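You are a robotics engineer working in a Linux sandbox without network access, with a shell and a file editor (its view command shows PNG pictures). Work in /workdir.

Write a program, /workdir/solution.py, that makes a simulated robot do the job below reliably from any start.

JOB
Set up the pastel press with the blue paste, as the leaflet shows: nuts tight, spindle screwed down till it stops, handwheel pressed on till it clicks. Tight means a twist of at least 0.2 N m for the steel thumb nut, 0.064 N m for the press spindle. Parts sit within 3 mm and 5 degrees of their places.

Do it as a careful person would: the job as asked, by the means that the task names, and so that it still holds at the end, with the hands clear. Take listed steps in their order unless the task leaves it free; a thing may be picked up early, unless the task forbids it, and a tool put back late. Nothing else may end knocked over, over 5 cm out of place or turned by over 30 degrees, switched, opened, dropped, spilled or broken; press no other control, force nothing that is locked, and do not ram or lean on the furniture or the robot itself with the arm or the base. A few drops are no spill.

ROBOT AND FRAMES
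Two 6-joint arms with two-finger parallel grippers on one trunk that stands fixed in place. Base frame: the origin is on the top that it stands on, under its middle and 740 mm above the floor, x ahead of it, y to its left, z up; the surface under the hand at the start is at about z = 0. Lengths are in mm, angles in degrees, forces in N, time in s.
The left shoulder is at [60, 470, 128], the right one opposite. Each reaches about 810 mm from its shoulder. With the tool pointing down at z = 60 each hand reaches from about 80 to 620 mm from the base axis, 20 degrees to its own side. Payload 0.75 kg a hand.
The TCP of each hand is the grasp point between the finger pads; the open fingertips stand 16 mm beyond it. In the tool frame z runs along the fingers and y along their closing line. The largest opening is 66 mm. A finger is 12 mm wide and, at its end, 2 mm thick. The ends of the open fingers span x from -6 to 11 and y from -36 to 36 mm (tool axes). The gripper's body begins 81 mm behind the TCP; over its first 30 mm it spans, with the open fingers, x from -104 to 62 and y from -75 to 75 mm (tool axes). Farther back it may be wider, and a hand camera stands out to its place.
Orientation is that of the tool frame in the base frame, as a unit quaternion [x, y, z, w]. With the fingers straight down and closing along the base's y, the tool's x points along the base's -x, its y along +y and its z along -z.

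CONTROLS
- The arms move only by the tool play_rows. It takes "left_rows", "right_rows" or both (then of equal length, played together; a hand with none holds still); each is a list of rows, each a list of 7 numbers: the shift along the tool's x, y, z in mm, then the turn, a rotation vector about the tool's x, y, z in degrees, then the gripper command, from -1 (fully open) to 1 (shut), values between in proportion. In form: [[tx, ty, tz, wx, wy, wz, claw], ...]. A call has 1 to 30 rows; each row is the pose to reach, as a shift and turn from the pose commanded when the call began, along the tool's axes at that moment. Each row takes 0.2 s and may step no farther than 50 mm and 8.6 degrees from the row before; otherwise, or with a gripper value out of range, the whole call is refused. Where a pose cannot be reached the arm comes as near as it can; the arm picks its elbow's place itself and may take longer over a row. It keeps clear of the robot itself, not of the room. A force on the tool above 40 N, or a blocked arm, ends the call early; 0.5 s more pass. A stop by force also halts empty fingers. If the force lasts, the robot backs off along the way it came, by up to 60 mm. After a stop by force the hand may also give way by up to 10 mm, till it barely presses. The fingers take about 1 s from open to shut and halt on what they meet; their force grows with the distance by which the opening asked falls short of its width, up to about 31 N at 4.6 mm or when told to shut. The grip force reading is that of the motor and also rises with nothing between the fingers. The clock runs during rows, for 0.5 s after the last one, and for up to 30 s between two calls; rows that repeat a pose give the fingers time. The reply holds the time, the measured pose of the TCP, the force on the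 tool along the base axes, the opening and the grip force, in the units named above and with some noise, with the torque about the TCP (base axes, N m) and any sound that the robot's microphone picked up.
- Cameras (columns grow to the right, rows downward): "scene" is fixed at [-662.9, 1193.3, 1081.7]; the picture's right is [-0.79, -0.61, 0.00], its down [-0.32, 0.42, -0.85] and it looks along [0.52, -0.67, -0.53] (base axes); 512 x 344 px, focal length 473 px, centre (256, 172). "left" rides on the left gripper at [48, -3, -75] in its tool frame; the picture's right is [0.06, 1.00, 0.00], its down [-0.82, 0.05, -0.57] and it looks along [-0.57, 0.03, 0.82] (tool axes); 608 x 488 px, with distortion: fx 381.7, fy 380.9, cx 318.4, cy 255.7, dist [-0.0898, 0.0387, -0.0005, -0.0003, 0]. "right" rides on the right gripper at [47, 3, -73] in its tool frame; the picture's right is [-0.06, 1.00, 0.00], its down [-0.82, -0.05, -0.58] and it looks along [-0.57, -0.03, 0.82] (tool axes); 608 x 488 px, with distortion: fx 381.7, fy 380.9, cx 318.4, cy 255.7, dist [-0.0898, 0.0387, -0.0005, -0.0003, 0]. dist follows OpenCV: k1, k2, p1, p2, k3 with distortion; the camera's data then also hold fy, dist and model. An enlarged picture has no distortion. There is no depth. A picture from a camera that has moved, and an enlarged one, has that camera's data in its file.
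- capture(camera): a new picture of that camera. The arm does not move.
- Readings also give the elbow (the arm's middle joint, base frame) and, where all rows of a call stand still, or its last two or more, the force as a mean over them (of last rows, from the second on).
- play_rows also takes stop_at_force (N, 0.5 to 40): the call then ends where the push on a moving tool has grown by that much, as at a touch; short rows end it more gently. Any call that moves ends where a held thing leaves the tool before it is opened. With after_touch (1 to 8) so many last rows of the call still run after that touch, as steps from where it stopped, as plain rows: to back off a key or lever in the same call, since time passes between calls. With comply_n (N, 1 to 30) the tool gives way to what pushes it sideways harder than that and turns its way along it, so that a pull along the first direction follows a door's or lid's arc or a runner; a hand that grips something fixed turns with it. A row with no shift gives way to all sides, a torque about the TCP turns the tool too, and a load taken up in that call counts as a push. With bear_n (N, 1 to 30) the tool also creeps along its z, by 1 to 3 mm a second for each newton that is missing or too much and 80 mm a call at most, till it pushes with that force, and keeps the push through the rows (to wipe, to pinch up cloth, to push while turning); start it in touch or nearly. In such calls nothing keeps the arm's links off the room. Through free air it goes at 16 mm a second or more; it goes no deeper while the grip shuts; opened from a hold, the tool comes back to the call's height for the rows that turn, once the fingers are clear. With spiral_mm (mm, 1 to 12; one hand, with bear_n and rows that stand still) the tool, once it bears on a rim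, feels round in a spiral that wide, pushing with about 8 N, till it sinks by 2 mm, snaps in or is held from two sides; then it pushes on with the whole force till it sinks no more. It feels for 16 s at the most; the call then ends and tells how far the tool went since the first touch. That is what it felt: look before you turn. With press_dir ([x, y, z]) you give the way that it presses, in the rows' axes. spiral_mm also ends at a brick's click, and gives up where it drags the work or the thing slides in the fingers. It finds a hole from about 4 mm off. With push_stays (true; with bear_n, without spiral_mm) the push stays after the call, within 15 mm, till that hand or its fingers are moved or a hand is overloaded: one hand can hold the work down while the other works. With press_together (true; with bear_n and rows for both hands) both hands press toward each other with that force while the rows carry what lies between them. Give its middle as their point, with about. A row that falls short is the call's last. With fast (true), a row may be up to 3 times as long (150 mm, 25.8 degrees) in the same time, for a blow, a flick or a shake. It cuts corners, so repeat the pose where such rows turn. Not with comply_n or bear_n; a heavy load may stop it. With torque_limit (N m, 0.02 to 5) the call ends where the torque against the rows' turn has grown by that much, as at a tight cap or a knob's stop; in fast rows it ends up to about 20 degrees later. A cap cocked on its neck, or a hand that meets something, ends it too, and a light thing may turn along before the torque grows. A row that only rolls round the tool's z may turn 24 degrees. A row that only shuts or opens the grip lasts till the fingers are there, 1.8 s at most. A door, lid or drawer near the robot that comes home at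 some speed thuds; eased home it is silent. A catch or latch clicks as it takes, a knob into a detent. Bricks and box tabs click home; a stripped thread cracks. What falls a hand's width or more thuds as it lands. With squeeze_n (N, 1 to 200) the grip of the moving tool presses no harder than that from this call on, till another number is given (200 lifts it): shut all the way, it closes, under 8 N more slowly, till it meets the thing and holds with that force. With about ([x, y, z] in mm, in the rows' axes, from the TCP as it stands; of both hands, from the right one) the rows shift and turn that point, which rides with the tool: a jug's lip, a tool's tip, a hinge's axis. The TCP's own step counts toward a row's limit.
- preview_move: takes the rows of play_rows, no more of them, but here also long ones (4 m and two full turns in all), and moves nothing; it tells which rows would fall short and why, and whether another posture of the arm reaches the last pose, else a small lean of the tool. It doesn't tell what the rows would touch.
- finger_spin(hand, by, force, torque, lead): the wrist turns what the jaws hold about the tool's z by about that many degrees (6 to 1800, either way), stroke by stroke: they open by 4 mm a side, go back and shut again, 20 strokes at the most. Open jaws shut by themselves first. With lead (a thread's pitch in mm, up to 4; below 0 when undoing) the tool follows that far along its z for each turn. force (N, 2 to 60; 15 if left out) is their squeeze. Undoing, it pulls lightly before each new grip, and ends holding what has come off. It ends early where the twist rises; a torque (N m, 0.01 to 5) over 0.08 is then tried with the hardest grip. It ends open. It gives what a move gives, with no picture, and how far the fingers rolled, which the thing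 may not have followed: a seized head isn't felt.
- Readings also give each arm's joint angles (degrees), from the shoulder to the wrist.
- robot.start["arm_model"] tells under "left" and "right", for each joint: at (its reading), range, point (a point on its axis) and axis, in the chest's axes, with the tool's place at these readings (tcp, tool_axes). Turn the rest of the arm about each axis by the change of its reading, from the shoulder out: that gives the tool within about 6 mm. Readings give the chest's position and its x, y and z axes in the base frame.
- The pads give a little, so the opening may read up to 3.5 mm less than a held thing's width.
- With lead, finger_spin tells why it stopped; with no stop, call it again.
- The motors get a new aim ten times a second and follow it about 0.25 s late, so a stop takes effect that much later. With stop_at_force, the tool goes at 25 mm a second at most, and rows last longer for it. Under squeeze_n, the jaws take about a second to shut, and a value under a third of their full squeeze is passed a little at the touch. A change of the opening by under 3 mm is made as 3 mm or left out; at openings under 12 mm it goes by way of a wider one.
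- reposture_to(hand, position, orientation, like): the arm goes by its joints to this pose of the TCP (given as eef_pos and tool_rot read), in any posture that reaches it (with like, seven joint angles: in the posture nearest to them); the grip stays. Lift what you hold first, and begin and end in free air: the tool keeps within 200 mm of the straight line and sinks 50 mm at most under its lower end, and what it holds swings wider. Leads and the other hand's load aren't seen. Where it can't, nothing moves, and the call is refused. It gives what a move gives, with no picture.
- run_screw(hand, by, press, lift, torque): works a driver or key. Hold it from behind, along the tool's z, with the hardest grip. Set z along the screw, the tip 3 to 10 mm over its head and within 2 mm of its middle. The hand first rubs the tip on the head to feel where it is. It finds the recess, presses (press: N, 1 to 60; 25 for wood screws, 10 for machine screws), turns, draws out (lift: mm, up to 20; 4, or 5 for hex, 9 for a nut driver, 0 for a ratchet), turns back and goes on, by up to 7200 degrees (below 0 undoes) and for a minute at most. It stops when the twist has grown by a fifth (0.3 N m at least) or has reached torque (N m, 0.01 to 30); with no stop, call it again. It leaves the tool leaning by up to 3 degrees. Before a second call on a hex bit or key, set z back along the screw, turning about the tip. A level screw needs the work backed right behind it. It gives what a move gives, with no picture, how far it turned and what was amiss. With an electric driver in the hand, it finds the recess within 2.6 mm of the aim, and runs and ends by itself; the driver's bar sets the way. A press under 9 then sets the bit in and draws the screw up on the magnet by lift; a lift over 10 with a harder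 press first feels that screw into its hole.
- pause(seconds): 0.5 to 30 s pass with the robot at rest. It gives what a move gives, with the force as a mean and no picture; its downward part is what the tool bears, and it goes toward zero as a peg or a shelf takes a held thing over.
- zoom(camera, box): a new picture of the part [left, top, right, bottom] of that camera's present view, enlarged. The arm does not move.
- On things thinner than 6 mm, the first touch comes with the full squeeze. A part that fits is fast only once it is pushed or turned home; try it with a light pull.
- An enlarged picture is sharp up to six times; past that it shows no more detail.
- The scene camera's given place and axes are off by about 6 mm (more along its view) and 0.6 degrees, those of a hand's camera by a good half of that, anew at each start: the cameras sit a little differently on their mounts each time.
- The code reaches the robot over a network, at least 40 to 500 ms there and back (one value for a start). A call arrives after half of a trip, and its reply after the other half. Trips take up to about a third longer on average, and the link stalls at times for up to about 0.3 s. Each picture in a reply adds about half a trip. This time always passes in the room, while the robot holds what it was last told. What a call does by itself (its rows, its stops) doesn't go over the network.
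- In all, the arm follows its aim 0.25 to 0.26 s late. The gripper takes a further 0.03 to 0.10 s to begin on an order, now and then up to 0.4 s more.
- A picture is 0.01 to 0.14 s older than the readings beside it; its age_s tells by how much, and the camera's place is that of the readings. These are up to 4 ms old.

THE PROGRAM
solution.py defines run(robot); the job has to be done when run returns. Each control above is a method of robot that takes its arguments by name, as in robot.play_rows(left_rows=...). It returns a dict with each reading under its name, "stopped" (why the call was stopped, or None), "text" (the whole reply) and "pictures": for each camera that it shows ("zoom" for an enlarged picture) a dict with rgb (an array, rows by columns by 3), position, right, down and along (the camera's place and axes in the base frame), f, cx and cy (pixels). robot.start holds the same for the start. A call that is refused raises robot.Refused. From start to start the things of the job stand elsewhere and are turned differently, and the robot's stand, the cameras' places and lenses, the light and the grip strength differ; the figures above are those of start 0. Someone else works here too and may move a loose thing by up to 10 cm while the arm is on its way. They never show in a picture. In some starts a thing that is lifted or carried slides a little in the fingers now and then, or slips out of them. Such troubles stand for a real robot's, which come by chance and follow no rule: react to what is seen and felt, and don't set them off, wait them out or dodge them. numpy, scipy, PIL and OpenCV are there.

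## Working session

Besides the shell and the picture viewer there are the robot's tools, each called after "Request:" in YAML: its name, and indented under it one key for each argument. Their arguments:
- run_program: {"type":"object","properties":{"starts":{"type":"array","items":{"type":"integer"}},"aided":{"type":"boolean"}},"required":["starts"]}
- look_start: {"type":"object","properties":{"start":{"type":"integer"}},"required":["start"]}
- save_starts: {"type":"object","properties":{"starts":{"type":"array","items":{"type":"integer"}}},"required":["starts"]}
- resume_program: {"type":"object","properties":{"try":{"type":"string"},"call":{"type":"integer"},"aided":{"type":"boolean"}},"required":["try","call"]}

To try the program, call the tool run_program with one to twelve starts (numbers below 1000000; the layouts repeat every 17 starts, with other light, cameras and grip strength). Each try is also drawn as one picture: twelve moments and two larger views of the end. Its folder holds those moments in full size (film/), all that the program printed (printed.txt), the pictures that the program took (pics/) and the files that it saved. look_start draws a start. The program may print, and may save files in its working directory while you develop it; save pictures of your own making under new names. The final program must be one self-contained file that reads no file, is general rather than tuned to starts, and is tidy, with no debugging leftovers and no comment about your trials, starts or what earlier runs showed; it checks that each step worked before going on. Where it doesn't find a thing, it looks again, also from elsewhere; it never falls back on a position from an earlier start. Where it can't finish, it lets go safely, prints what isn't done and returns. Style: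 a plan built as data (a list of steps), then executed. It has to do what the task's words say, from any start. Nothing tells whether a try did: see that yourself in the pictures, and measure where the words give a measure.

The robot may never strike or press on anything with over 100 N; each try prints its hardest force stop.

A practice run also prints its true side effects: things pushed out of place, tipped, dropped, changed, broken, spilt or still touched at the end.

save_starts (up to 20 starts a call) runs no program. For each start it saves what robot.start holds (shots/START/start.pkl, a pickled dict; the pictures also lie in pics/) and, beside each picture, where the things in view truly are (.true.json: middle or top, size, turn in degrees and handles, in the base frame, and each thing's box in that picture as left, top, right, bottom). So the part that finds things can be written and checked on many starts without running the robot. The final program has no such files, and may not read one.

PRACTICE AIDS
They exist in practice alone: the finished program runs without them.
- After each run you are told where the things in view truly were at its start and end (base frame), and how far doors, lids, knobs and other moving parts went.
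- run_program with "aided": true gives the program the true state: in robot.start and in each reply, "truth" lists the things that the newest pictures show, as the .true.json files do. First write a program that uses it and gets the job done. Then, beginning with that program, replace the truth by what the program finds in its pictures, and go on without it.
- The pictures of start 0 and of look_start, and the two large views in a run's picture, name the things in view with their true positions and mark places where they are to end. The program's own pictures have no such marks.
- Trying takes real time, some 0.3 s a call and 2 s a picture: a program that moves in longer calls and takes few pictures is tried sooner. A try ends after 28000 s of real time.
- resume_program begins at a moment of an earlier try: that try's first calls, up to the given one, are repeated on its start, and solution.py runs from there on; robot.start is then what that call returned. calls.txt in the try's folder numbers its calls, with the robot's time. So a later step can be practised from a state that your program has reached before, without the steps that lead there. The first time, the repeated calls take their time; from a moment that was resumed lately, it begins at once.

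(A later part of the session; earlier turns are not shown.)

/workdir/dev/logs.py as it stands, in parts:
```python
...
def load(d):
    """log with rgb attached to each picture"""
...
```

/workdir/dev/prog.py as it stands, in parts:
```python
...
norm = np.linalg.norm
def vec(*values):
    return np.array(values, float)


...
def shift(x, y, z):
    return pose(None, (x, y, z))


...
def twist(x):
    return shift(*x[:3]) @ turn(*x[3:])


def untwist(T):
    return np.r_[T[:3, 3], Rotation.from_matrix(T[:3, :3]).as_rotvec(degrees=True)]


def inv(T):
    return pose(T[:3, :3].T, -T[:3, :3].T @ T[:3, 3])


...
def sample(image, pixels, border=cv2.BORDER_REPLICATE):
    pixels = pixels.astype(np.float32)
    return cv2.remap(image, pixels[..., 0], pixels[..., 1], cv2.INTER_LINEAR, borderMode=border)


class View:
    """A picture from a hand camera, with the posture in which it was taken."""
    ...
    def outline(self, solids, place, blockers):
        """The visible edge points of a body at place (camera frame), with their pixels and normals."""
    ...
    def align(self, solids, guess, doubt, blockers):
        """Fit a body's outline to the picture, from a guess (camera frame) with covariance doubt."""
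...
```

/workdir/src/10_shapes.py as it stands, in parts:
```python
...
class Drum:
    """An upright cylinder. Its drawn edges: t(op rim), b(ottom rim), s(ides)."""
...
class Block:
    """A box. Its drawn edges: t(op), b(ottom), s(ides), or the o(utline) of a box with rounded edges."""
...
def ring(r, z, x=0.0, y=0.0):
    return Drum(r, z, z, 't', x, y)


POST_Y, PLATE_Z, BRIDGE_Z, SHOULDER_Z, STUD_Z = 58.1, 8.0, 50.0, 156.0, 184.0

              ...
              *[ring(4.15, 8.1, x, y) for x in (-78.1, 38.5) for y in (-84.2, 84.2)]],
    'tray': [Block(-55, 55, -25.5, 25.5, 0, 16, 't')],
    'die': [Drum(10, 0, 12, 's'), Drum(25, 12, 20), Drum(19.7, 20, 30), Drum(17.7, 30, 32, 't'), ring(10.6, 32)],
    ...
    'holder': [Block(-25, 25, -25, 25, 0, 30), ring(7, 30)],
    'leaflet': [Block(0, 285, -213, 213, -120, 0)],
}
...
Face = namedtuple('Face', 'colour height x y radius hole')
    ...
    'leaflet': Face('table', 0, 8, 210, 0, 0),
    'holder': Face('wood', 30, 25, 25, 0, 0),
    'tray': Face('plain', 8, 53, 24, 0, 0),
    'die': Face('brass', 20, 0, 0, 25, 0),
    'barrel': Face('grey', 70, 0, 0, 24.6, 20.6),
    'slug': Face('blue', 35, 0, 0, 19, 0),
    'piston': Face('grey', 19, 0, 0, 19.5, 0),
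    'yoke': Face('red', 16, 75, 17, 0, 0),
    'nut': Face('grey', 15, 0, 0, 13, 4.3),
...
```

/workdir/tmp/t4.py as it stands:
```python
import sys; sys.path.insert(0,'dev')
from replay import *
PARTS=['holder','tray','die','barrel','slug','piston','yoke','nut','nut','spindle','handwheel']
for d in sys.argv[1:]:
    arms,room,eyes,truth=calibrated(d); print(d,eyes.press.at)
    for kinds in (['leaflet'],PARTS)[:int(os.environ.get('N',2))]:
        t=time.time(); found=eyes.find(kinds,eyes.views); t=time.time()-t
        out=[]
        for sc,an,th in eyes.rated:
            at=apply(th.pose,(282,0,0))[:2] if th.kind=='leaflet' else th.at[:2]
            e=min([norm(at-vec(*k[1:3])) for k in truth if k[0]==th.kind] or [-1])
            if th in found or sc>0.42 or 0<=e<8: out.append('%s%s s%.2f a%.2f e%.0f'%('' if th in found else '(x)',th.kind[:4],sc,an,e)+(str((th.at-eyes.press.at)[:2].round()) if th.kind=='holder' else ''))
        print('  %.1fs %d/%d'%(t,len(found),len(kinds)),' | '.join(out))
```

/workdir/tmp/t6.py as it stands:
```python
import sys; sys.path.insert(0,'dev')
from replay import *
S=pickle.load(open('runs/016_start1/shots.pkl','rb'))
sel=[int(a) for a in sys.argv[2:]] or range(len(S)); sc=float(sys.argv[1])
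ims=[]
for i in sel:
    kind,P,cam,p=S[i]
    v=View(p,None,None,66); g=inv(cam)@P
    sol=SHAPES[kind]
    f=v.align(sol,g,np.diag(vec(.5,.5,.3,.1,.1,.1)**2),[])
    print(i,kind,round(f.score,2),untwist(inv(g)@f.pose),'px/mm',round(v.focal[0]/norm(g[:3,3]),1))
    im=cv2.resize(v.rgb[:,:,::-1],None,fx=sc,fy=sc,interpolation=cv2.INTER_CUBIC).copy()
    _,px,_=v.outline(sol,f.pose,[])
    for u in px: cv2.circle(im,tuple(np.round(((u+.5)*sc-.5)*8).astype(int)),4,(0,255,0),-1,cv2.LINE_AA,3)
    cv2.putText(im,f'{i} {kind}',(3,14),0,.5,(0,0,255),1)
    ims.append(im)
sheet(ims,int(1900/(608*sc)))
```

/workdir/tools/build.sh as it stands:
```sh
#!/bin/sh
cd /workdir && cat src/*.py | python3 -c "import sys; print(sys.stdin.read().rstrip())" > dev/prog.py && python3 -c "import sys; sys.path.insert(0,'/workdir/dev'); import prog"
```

View /workdir/tmp/a.png

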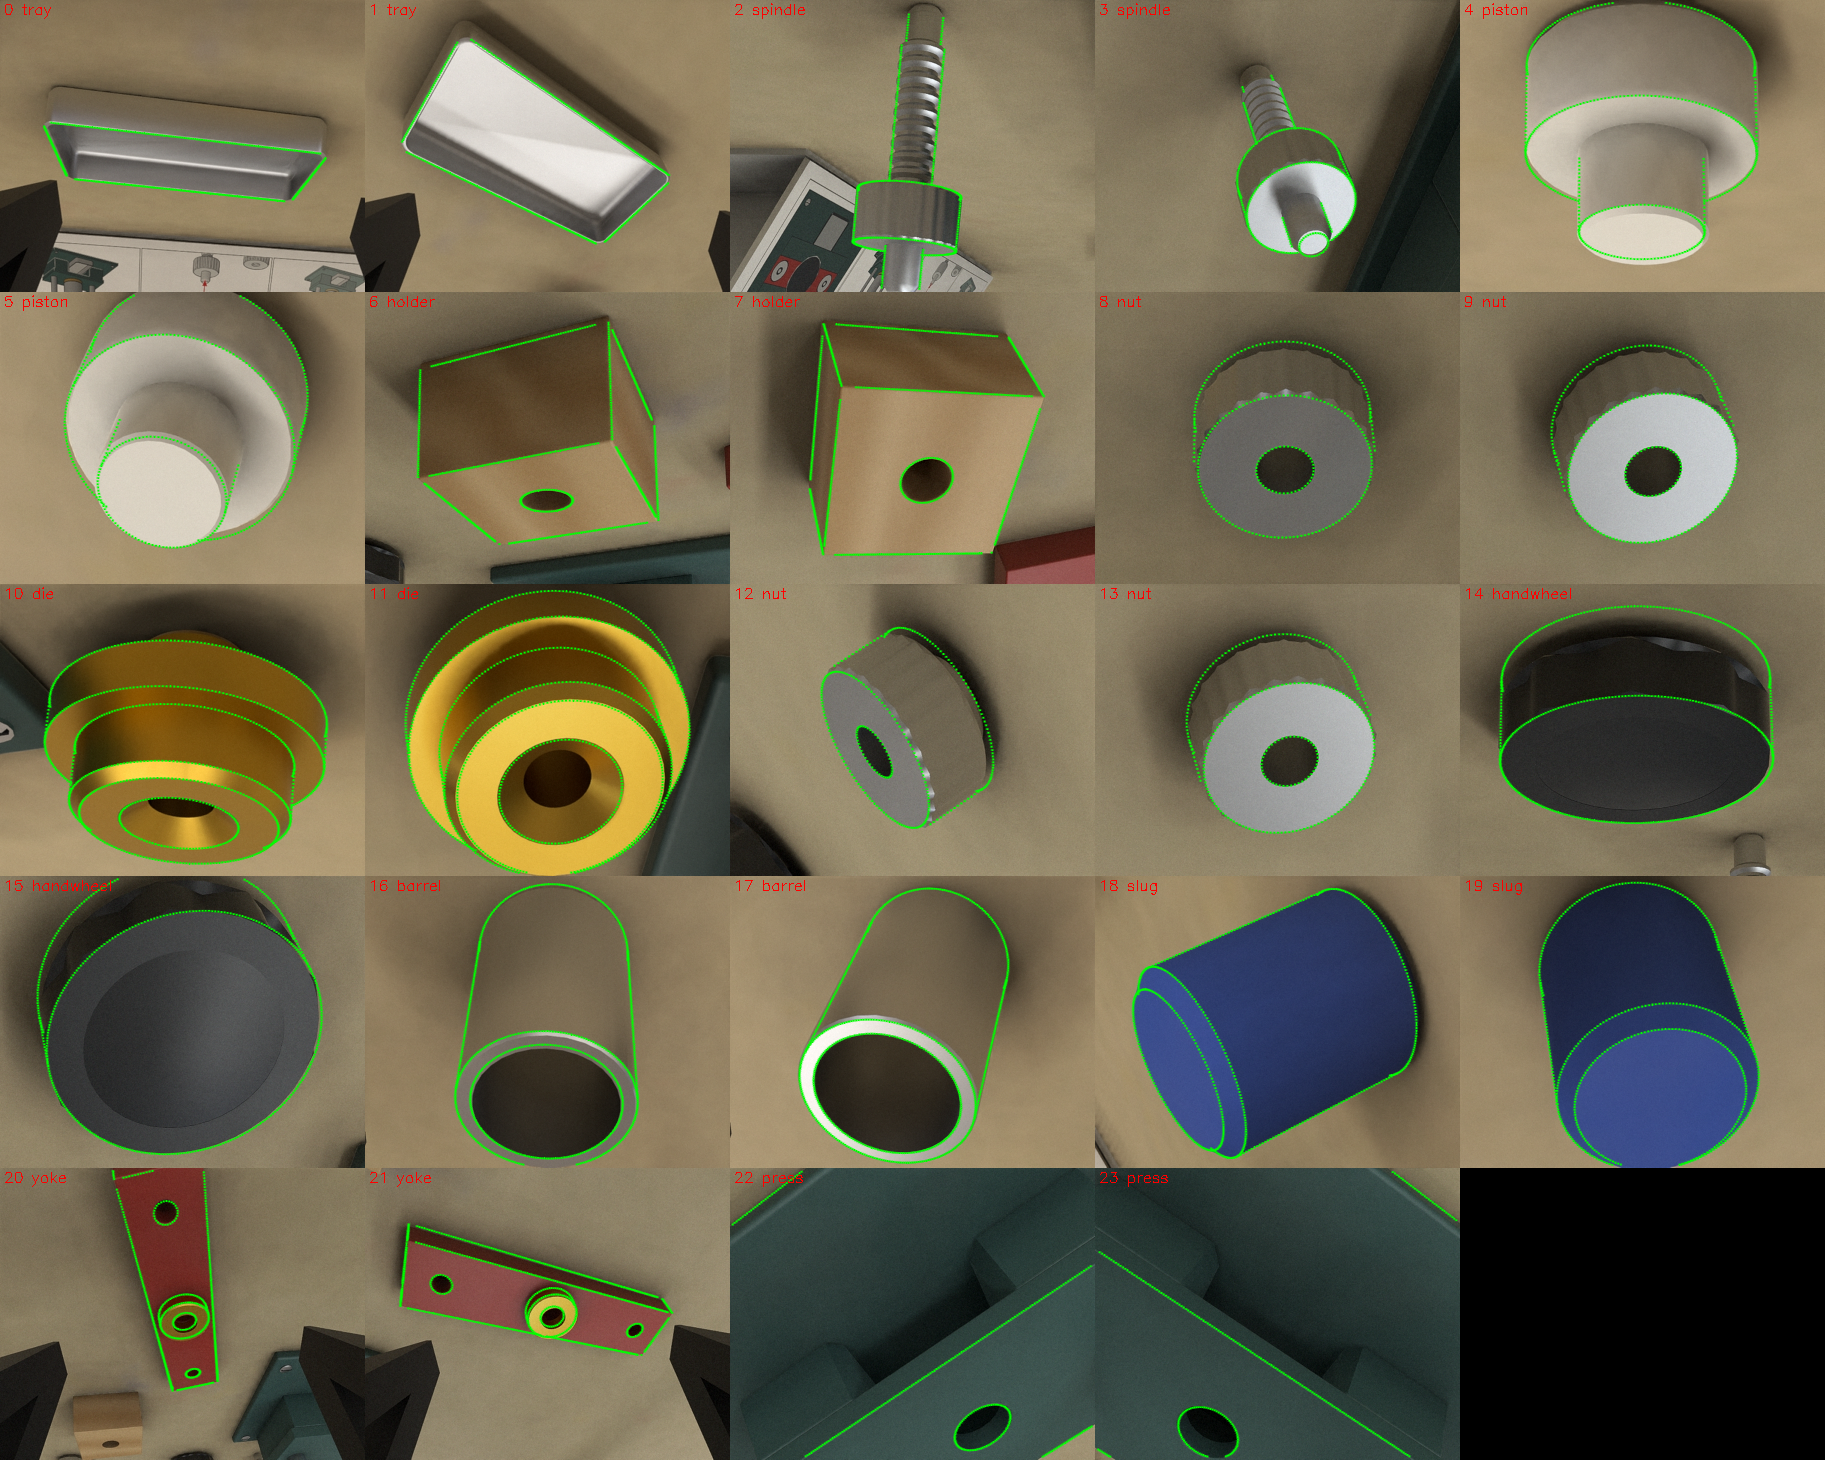

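```bash
cd /workdir && rm -f tmp/a.png; python3 tmp/t6.py 1.03 14 15 20 21 2 12 8 22 4 >/dev/null; python3 - <<'E'
import cv2,numpy as np
im=cv2.imread('/workdir/tmp/a.png').astype(np.float32)/255
cv2.imwrite('/workdir/tmp/a.png',(im**0.65*255).astype(np.uint8))
E
cat shots/1/pics/*scene*.true.json | python3 -c "
import json,sys
d=json.load(sys.stdin)
for t in (d if isinstance(d,list) else d.get('things',d)): print(t)"
```

```text
{'name': 'catch tray', 'centre': [369.0, 274.0, 8.0], 'size': [51.0, 110.0, 16.0], 'yaw': -6.0, 'tilt': 0, 'foot_top_z': [0.0, 16.0], 'box': [186, 193, 223, 228]}
{'name': 'brass die', 'centre': [349.0, 76.0, 16.0], 'size': [50.0, 50.0, 32.0], 'yaw': 42.0, 'tilt': 0, 'foot_top_z': [0.0, 32.0], 'box': [252, 160, 257, 173]}
{'name': 'steel barrel', 'centre': [223.0, 390.0, 35.0], 'size': [50.0, 50.0, 70.0], 'yaw': 155.0, 'tilt': 0, 'foot_top_z': [0.0, 70.0], 'box': [210, 249, 230, 276]}
{'name': 'blue paste slug', 'centre': [261.0, 198.0, 23.0], 'size': [38.0, 38.0, 46.0], 'yaw': 21.0, 'tilt': 0, 'foot_top_z': [0.0, 46.0]}
{'name': 'white piston', 'centre': [125.0, 202.0, 16.0], 'size': [39.0, 39.0, 32.0], 'yaw': -70.0, 'tilt': 0, 'foot_top_z': [0.0, 32.0], 'box': [280, 227, 294, 242]}
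{'name': 'red yoke', 'centre': [166.0, -222.0, 11.0], 'size': [150.0, 34.0, 22.0], 'yaw': 14.0, 'tilt': 0, 'foot_top_z': [0.0, 22.0], 'box': [322, 123, 369, 145]}
{'name': 'steel thumb nut', 'centre': [373.0, -314.0, 8.0], 'size': [27.0, 27.0, 15.0], 'yaw': 42.0, 'tilt': 0, 'foot_top_z': [0.0, 15.0], 'box': [303, 88, 310, 95]}
{'name': 'steel thumb nut', 'centre': [207.0, -383.0, 8.0], 'size': [27.0, 27.0, 15.0], 'yaw': -99.0, 'tilt': 0, 'foot_top_z': [0.0, 15.0], 'box': [353, 96, 361, 103]}
{'name': 'press spindle', 'centre': [414.0, -99.0, 37.0], 'size': [28.0, 28.0, 73.0], 'yaw': -129.0, 'tilt': 0, 'foot_top_z': [0.0, 73.0], 'box': [259, 111, 267, 127]}
{'name': 'black handwheel', 'centre': [415.0, -184.0, 9.0], 'size': [58.0, 58.0, 18.0], 'yaw': -95.0, 'tilt': 0, 'foot_top_z': [0.0, 18.0], 'box': [268, 102, 285, 116]}
{'name': 'press leaflet', 'centre': [611.0, 231.0, 133.0], 'size': [420.0, 193.0, 265.0], 'yaw': -92.0, 'tilt': 0, 'foot_top_z': [0.0, 265.0], 'box': [63, 57, 217, 227]}
```

View /workdir/tmp/a.png

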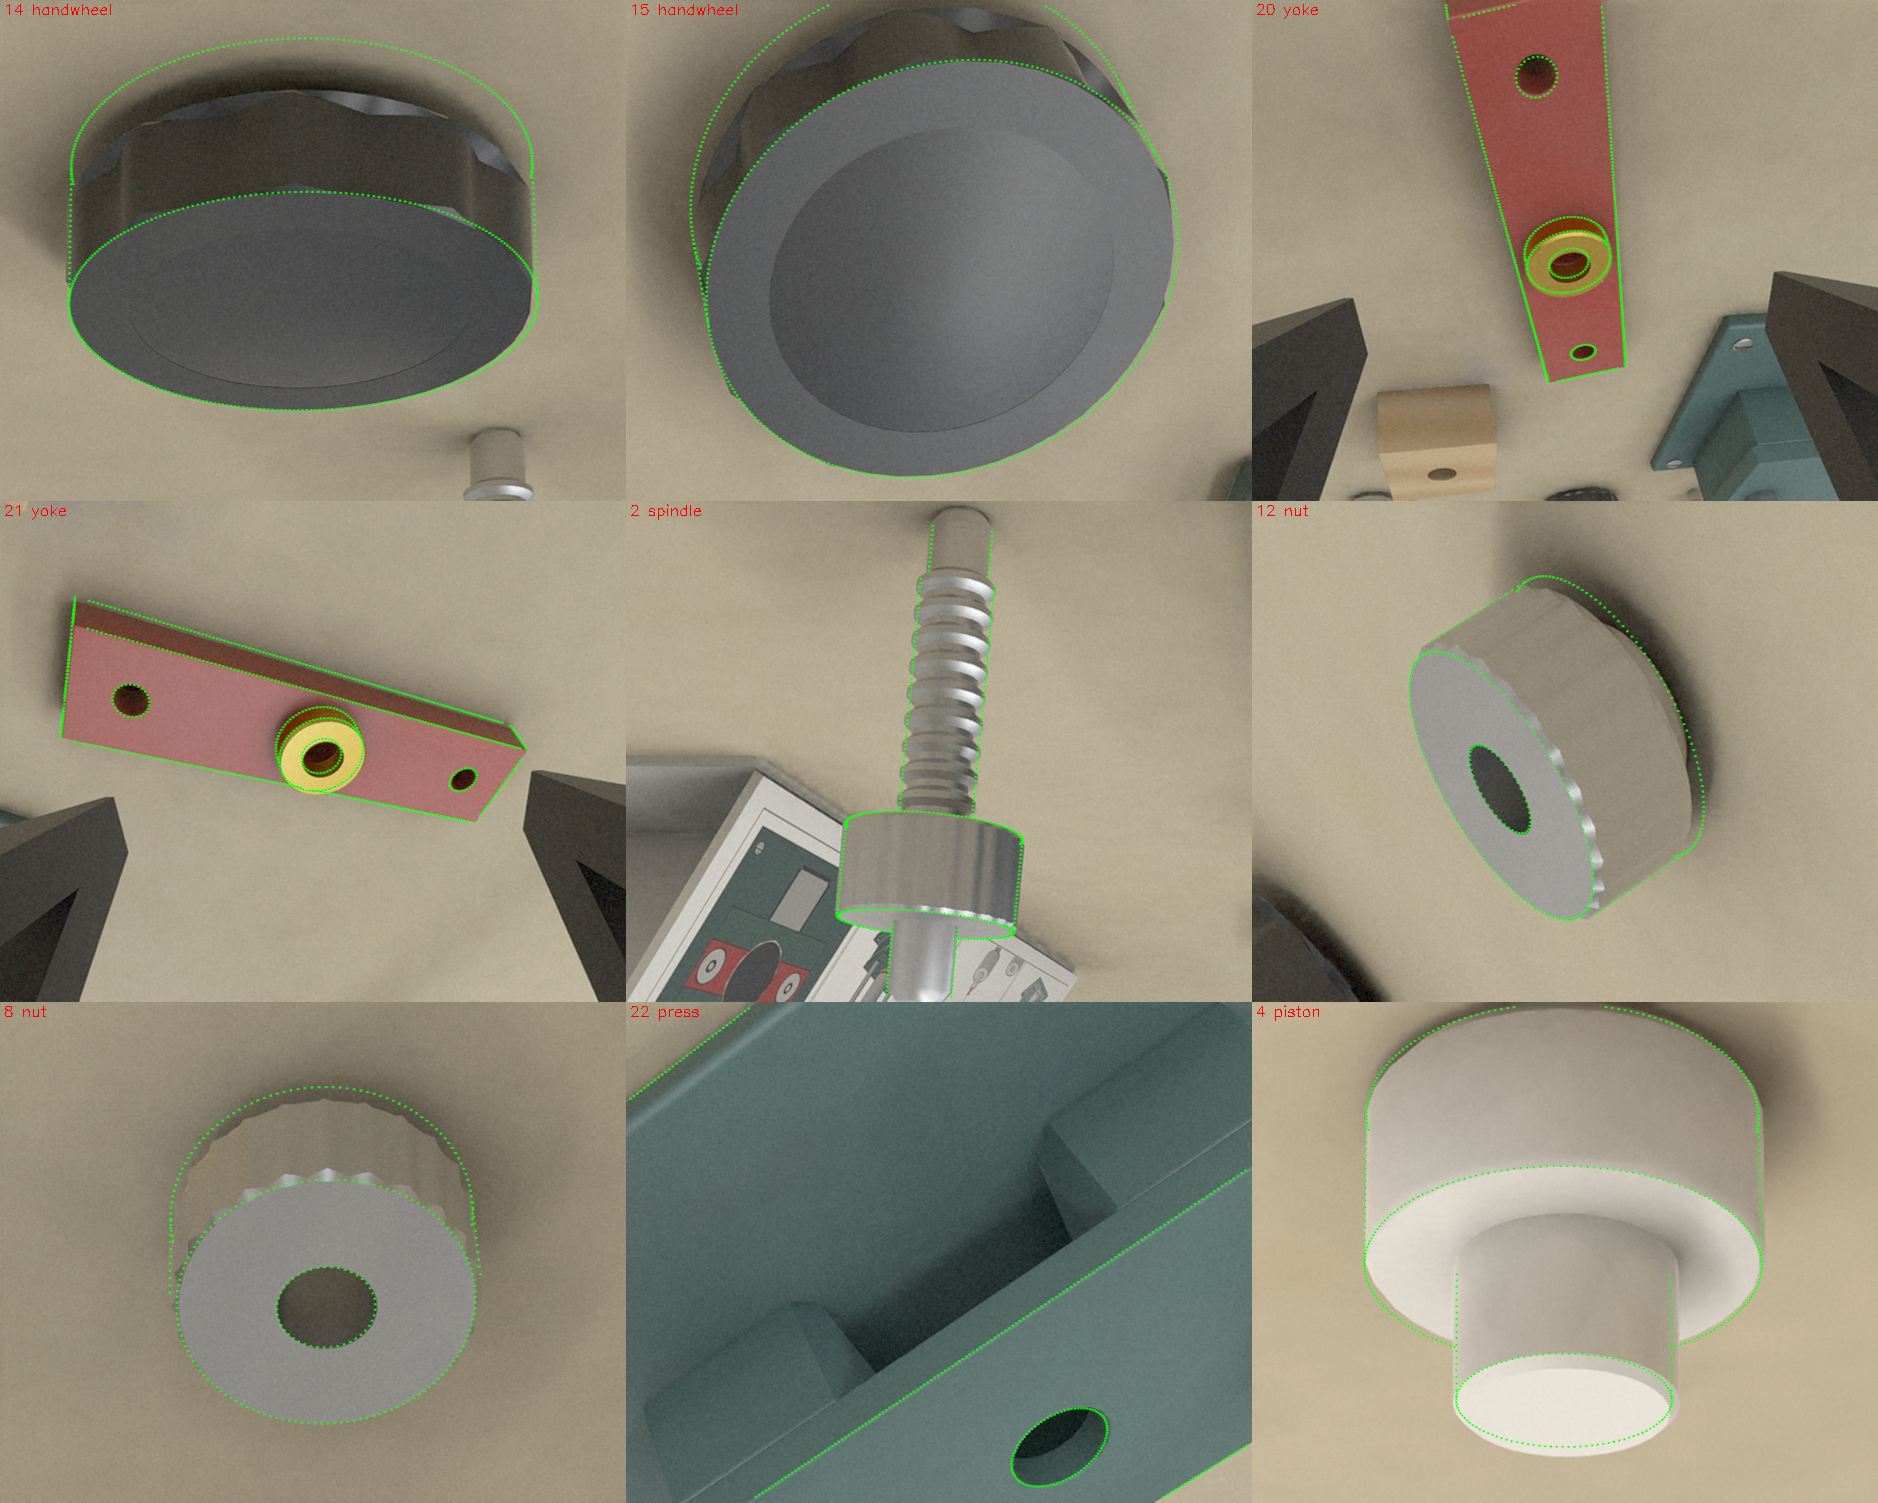

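```bash
cd /workdir && cat > tmp/t7.py <<'E'
import sys; sys.path.insert(0,'dev')
from replay import *
from scipy.optimize import minimize
S=pickle.load(open('runs/016_start1/shots.pkl','rb'))
M={
'piston':(lambda r,z0,z1,rs,zs,rt:[Drum(r-2,0,z0,''),Drum(r,z0,z1),Drum(rs,z1,zs,'sb'),Drum(rt,zs,32,'t')],(19.5,2,18,11,31,10)),
'nut':(lambda r,z0,z1,rt,h:[Drum(8,0,z0,''),Drum(r,z0,z1,'bs'),Drum(rt,z1,15,'t'),ring(h,15)],(13.2,4,14.2,12.7,4.3)),
'handwheel':(lambda r,z0,z1,rt,d:[Drum(r,z0,z1-1,'bs'),Drum(rt,z1-1,z1,'t'),ring(d,z1)],(28.5,4.5,16,28,20)),
'yoke':(lambda x,y,z,rb,h,h2,px:[Block(-x,x,-y,y,0,z),Drum(rb,z,22),ring(h,22),ring(h2,z,-px),ring(h2,z,px)],(75,17,14,13.5,6.4,5,58)),
'spindle':(lambda r0,z0,r1,z1,rk,z2,rs,z3,rt:[Drum(r0,0,z0,'sb'),Drum(r1,z0,z1,'s'),Drum(rk,z1,z2),Drum(rs,z2,z3,'s'),Drum(rt,z3,73,'t')],(4.5,8,5.6,46,13.6,60,5,71.5,3.5)),
'barrel':(lambda r,rt,ri:[Drum(r,0,69,'bs'),Drum(rt,69,70,'t'),ring(ri,70)],(24.8,24.2,20.6)),
'die':(lambda r0,z0,r1,z1,r2,z2,r3,r4:[Drum(r0,0,z0,'s'),Drum(r1,z0,z1),Drum(r2,z1,z2),Drum(r3,z2,32,'t'),ring(r4,32)],(10,12,25,20,19.7,30,17.7,10.6)),
'slug':(lambda r,z0,z1,rt:[Drum(rt,0,z0,''),Drum(r,z0,z1),Drum(rt,z1,46,'t')],(19,3,43,16)),
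'holder':(lambda x,z,h:[Block(-x,x,-x,x,0,z),ring(h,z)],(25,30,7)),
'tray':(lambda x,y:[Block(-x,x,-y,y,0,16,'t')],(55,25.5)),
}
for kind in sys.argv[1:]:
    f,p0=M[kind]; p0=np.array(p0,float); V=[(View(p,None,None,66),inv(cam)@P) for k,P,cam,p in S if k==kind]
    G=[max((v.align(f(*p0),g@shift(dx,dy,0),np.diag(vec(.5,.5,.3,.05,.05,.1)**2),[]) for dx in (-.7,.7) for dy in (-.7,.7)),key=lambda f:f.score).pose for v,g in V]
    X=np.r_[p0,np.ravel([untwist(inv(g)@h)[[0,1,2,5]] for (v,g),h in zip(V,G)])]
    for blur in (3,1.2):
        C=[]
        for v,g in V:
            L=cv2.GaussianBlur(v.lab,(0,0),blur); C.append(L)
        def cost(X):
            sol=f(*X[:len(p0)]); c=0; T=X[len(p0):].reshape(-1,4)
            for (v,g),L,t in zip(V,C,T):
                _,px,n=v.outline(sol,g@twist(vec(*t[:3],0,0,t[3])),[])
                e=norm(sample(L,(px+n)[None])-sample(L,(px-n)[None]),axis=-1)[0]*blur
                c-=np.log1p(e/1.5).mean()
            return c/len(V)+0.004*(T[:,2]**2).mean()+0.002*(T[:,:2]**2).sum(1).mean()+0.01*(T[:,3]**2).mean()
        best=cost(X)
        for st in ((.4,.2,.1) if blur>2 else (.2,.1,.05)):
            for it in range(6):
                ch=False
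                dirs=list(np.eye(len(X)))
                for k,(v,g) in enumerate(V):
                    d=np.zeros(len(X)); e=inv(g)[:3,3]; d[len(p0)+4*k:][:3]=3*e/norm(e); dirs.append(d)
                for d in dirs:
                    for s in (st,-st):
                        c=cost(X+s*d)
                        if c<best: best,X,ch=c,X+s*d,True; break
                if not ch: break
    print(kind,X[:len(p0)],round(best,3)); print(X[len(p0):].reshape(-1,4))
E
(python3 tmp/t7.py piston nut handwheel yoke tray > tmp/o1.txt &  python3 tmp/t7.py spindle barrel die slug holder > tmp/o2.txt; wait); cat tmp/o1.txt tmp/o2.txt
```

```text
piston [19.05  0.8  17.   11.05 31.45 10.05] -1.48
[[-0.52  0.17 -0.26  0.1 ]
 [-0.09  1.07  0.41  0.15]]
nut [12.75  3.95 14.9  12.7   4.3 ] -1.873
[[-0.3   1.29  1.04  0.  ]
 [ 0.54 -1.36  1.75 -0.1 ]
 [ 0.35 -1.42  0.   -0.1 ]
 [ 0.61 -1.31  1.39 -0.25]]
handwheel [28.3   4.1  16.   28.2  20.85] -1.5
[[ 2.   -0.6   0.36  0.2 ]
 [ 1.93 -0.61  1.06 -0.05]]
yoke [75.15 16.85 14.1  13.7   6.65  4.8  58.05] -2.336
[[-0.41 -0.1  -0.55  0.17]
 [-0.07 -0.16 -0.88  0.31]]
tray [54.4 24.8] -2.365
[[ 1.44 -0.14 -0.71 -0.07]
 [ 1.24  1.1  -0.77 -0.11]]
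spindle [ 4.75  8.4   5.85 46.35 13.6  60.4   5.1  72.    3.55] -1.854
[[ 0.11 -0.31  0.74  0.05]
 [-1.32  1.53 -1.31 -0.  ]]
barrel [24.9  24.25 20.2 ] -1.88
[[-0.08  0.87 -0.25  0.1 ]
 [-0.19  0.92 -0.17  0.3 ]]
die [10.   11.85 25.   19.95 19.8  29.9  18.   10.95] -2.143
[[ 0.81 -0.13  0.49  0.05]
 [-0.15  0.49  0.71  0.1 ]]
slug [19.    2.9  42.95 16.  ] -2.2
[[ 0.68 -0.51  0.17 -0.1 ]
 [-0.26  0.32  0.34 -0.5 ]]
holder [25.  31.6  6.7] -1.703
[[ 0.63 -0.76 -0.24  0.16]
 [ 0.89 -0.18 -0.56  0.34]]
```

```bash
cd /workdir && python3 - <<'E'
import re
s=open('src/10_shapes.py').read()
a=s.index("    'tray': [Block(-55"); b=s.index("    'leaflet': [Block(0, 285")
s=s[:a]+"""    'tray': [Block(-54.7, 54.7, -25.1, 25.1, 0, 16, 't')],
    'die': [Drum(10, 0, 12, 's'), Drum(25, 12, 20), Drum(19.8, 20, 30), Drum(18, 30, 32, 't'), ring(11, 32)],
    'barrel': [Drum(24.9, 0, 69, 'bs'), Drum(24.2, 69, 70, 't'), ring(20.2, 70)],
    'slug': [Drum(16, 0, 3, ''), Drum(19, 3, 43), Drum(16, 43, 46, 't')],
    'piston': [Drum(17.8, 0, 1.5, ''), Drum(19.3, 1.5, 17), Drum(11, 17, 31, 's'), Drum(10, 31, 32, 't')],
    'yoke': [Block(-75, 75, -17, 17, 0, 14), Drum(13.7, 14, 22), ring(6.6, 22), ring(4.8, 14, -POST_Y),
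             ring(4.8, 14, POST_Y)],
    'nut': [Drum(8, 0, 4, ''), Drum(13, 4, 14.2, 'bs'), Drum(12.7, 14.2, 15, 't'), ring(4.3, 15)],
    'spindle': [Drum(4.7, 0, 8, 'bs'), Drum(5.7, 8, 46, 's'), Drum(13.6, 46, 60), Drum(5, 60, 71.5, 's'),
                Drum(3.5, 71.5, 73, 't')],
    'handwheel': [Drum(12, 0, 4, ''), Drum(28.3, 4, 16), ring(20.9, 16), Drum(12, 16, 18, '')],
    'holder': [Block(-25, 25, -25, 25, 0, 32), ring(6.7, 32)],
"""+s[b:]
s=s.replace("58.1, 8.0","58.0, 8.0").replace("Face('wood', 30,","Face('wood', 32,").replace("Face('red', 16,","Face('red', 14,").replace("24.6, 20.6)","24.6, 20.2)")
open('src/10_shapes.py','w').write(s)
E
sh tools/build.sh; sed -i "s/for kinds in (\['leaflet'\],PARTS)\[:int(os.environ.get('N',2))\]:/for kinds in (PARTS,):/" tmp/t4.py; (python3 tmp/t4.py runs/015_start{0,1,2,3} > tmp/o1.txt & python3 tmp/t4.py runs/015_start{6,7,14,16} > tmp/o2.txt; wait); cat tmp/o1.txt tmp/o2.txt; ls shots/3 shots/3/pics; ls pics | head -30
```

```text
runs/015_start0 [261.94 -99.01   0.  ]
  7.5s 11/11 hold s0.87 a0.62 e-1[ -25. -220.] | tray s0.82 a0.80 e1 | (x)tray s0.45 a0.45 e34 | die s0.78 a0.82 e2 | barr s0.80 a0.86 e2 | slug s0.64 a0.79 e2 | pist s0.90 a0.74 e3 | yoke s0.87 a0.67 e2 | nut s0.86 a0.78 e2 | nut s0.84 a0.72 e3 | (x)nut s0.42 a0.40 e178 | spin s0.92 a0.88 e2 | hand s0.86 a0.74 e2
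runs/015_start1 [306.45 -51.2    0.  ]
  7.2s 11/11 hold s0.92 a0.67 e-1[ -25. -220.] | tray s0.94 a0.88 e3 | (x)tray s0.43 a0.47 e36 | (x)tray s0.48 a0.47 e34 | die s0.74 a0.85 e3 | barr s0.77 a0.83 e3 | slug s0.63 a0.75 e3 | pist s0.82 a0.77 e3 | yoke s0.84 a0.67 e4 | nut s0.82 a0.79 e4 | nut s0.89 a0.75 e5 | spin s0.89 a0.74 e3 | hand s0.68 a0.90 e4
runs/015_start2 [ 359.7  -100.73    0.  ]
  11.1s 11/11 hold s0.89 a0.67 e-1[ -25. -220.] | tray s0.76 a0.87 e1 | die s0.76 a0.86 e1 | barr s0.82 a0.94 e0 | slug s0.78 a0.71 e1 | pist s0.81 a0.83 e1 | yoke s0.83 a0.70 e1 | nut s0.80 a0.83 e1 | nut s0.80 a0.75 e1 | spin s0.88 a0.81 e2 | hand s0.81 a0.75 e1
runs/015_start3 [305.68 -49.81   0.  ]
  9.5s 11/11 hold s0.88 a0.62 e-1[ -25. -220.] | tray s0.92 a0.85 e3 | (x)tray s0.45 a0.46 e34 | (x)tray s0.47 a0.44 e38 | die s0.79 a0.79 e4 | barr s0.79 a0.89 e4 | slug s0.77 a0.71 e4 | pist s0.79 a0.82 e4 | yoke s0.85 a0.66 e4 | nut s0.89 a0.77 e5 | nut s0.84 a0.76 e5 | spin s0.83 a0.85 e5 | hand s0.81 a0.79 e5
runs/015_start6 [361.16 103.39   0.  ]
  7.3s 11/11 hold s0.89 a0.58 e-1[ -24. -220.] | tray s0.80 a0.84 e3 | (x)tray s0.44 a0.46 e33 | (x)tray s0.44 a0.45 e40 | die s0.76 a0.78 e4 | barr s0.74 a0.79 e4 | slug s0.79 a0.72 e2 | pist s0.88 a0.80 e3 | yoke s0.83 a0.78 e5 | nut s0.89 a0.90 e3 | nut s0.86 a0.87 e2 | spin s0.78 a0.77 e3 | hand s0.78 a0.83 e3
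runs/015_start7 [ 256.63 -151.12    0.  ]
  6.9s 11/11 hold s0.86 a0.64 e-1[ -25. -220.] | tray s0.91 a0.79 e3 | (x)tray s0.44 a0.45 e32 | (x)tray s0.45 a0.44 e40 | die s0.76 a0.84 e3 | barr s0.78 a0.81 e2 | slug s0.70 a0.79 e3 | pist s0.89 a0.75 e3 | yoke s0.82 a0.63 e4 | nut s0.81 a0.86 e3 | nut s0.86 a0.84 e4 | spin s0.89 a0.72 e4 | hand s0.70 a0.84 e4
runs/015_start14 [ 358.95 -102.3     0.  ]
  8.9s 11/11 hold s0.97 a0.50 e-1[ -26. -220.] | tray s0.97 a0.83 e3 | (x)tray s0.50 a0.46 e33 | (x)tray s0.45 a0.46 e38 | die s0.86 a0.68 e1 | barr s0.77 a0.71 e2 | slug s0.81 a0.73 e2 | pist s0.86 a0.76 e2 | yoke s0.82 a0.70 e3 | nut s0.85 a0.71 e3 | nut s0.85 a0.70 e3 | spin s0.92 a0.82 e2 | hand s0.76 a0.86 e3
runs/015_start16 [310.12 -46.44   0.  ]
  9.0s 11/11 hold s0.90 a0.58 e-1[ -23. -220.] | tray s0.87 a0.77 e3 | (x)tray s0.49 a0.44 e34 | (x)tray s0.45 a0.42 e40 | die s0.78 a0.85 e5 | barr s0.71 a0.76 e6 | slug s0.71 a0.72 e5 | pist s0.87 a0.72 e6 | yoke s0.92 a0.73 e2 | nut s0.91 a0.79 e5 | nut s0.84 a0.76 e4 | spin s0.87 a0.78 e5 | hand s0.76 a0.63 e3
shots/3:
pics
start.pkl

shots/3/pics:
000_left.json
000_left.png
000_left.true.json
000_right.json
000_right.png
000_right.true.json
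000_scene.json
000_scene.png
000_scene.true.json
```

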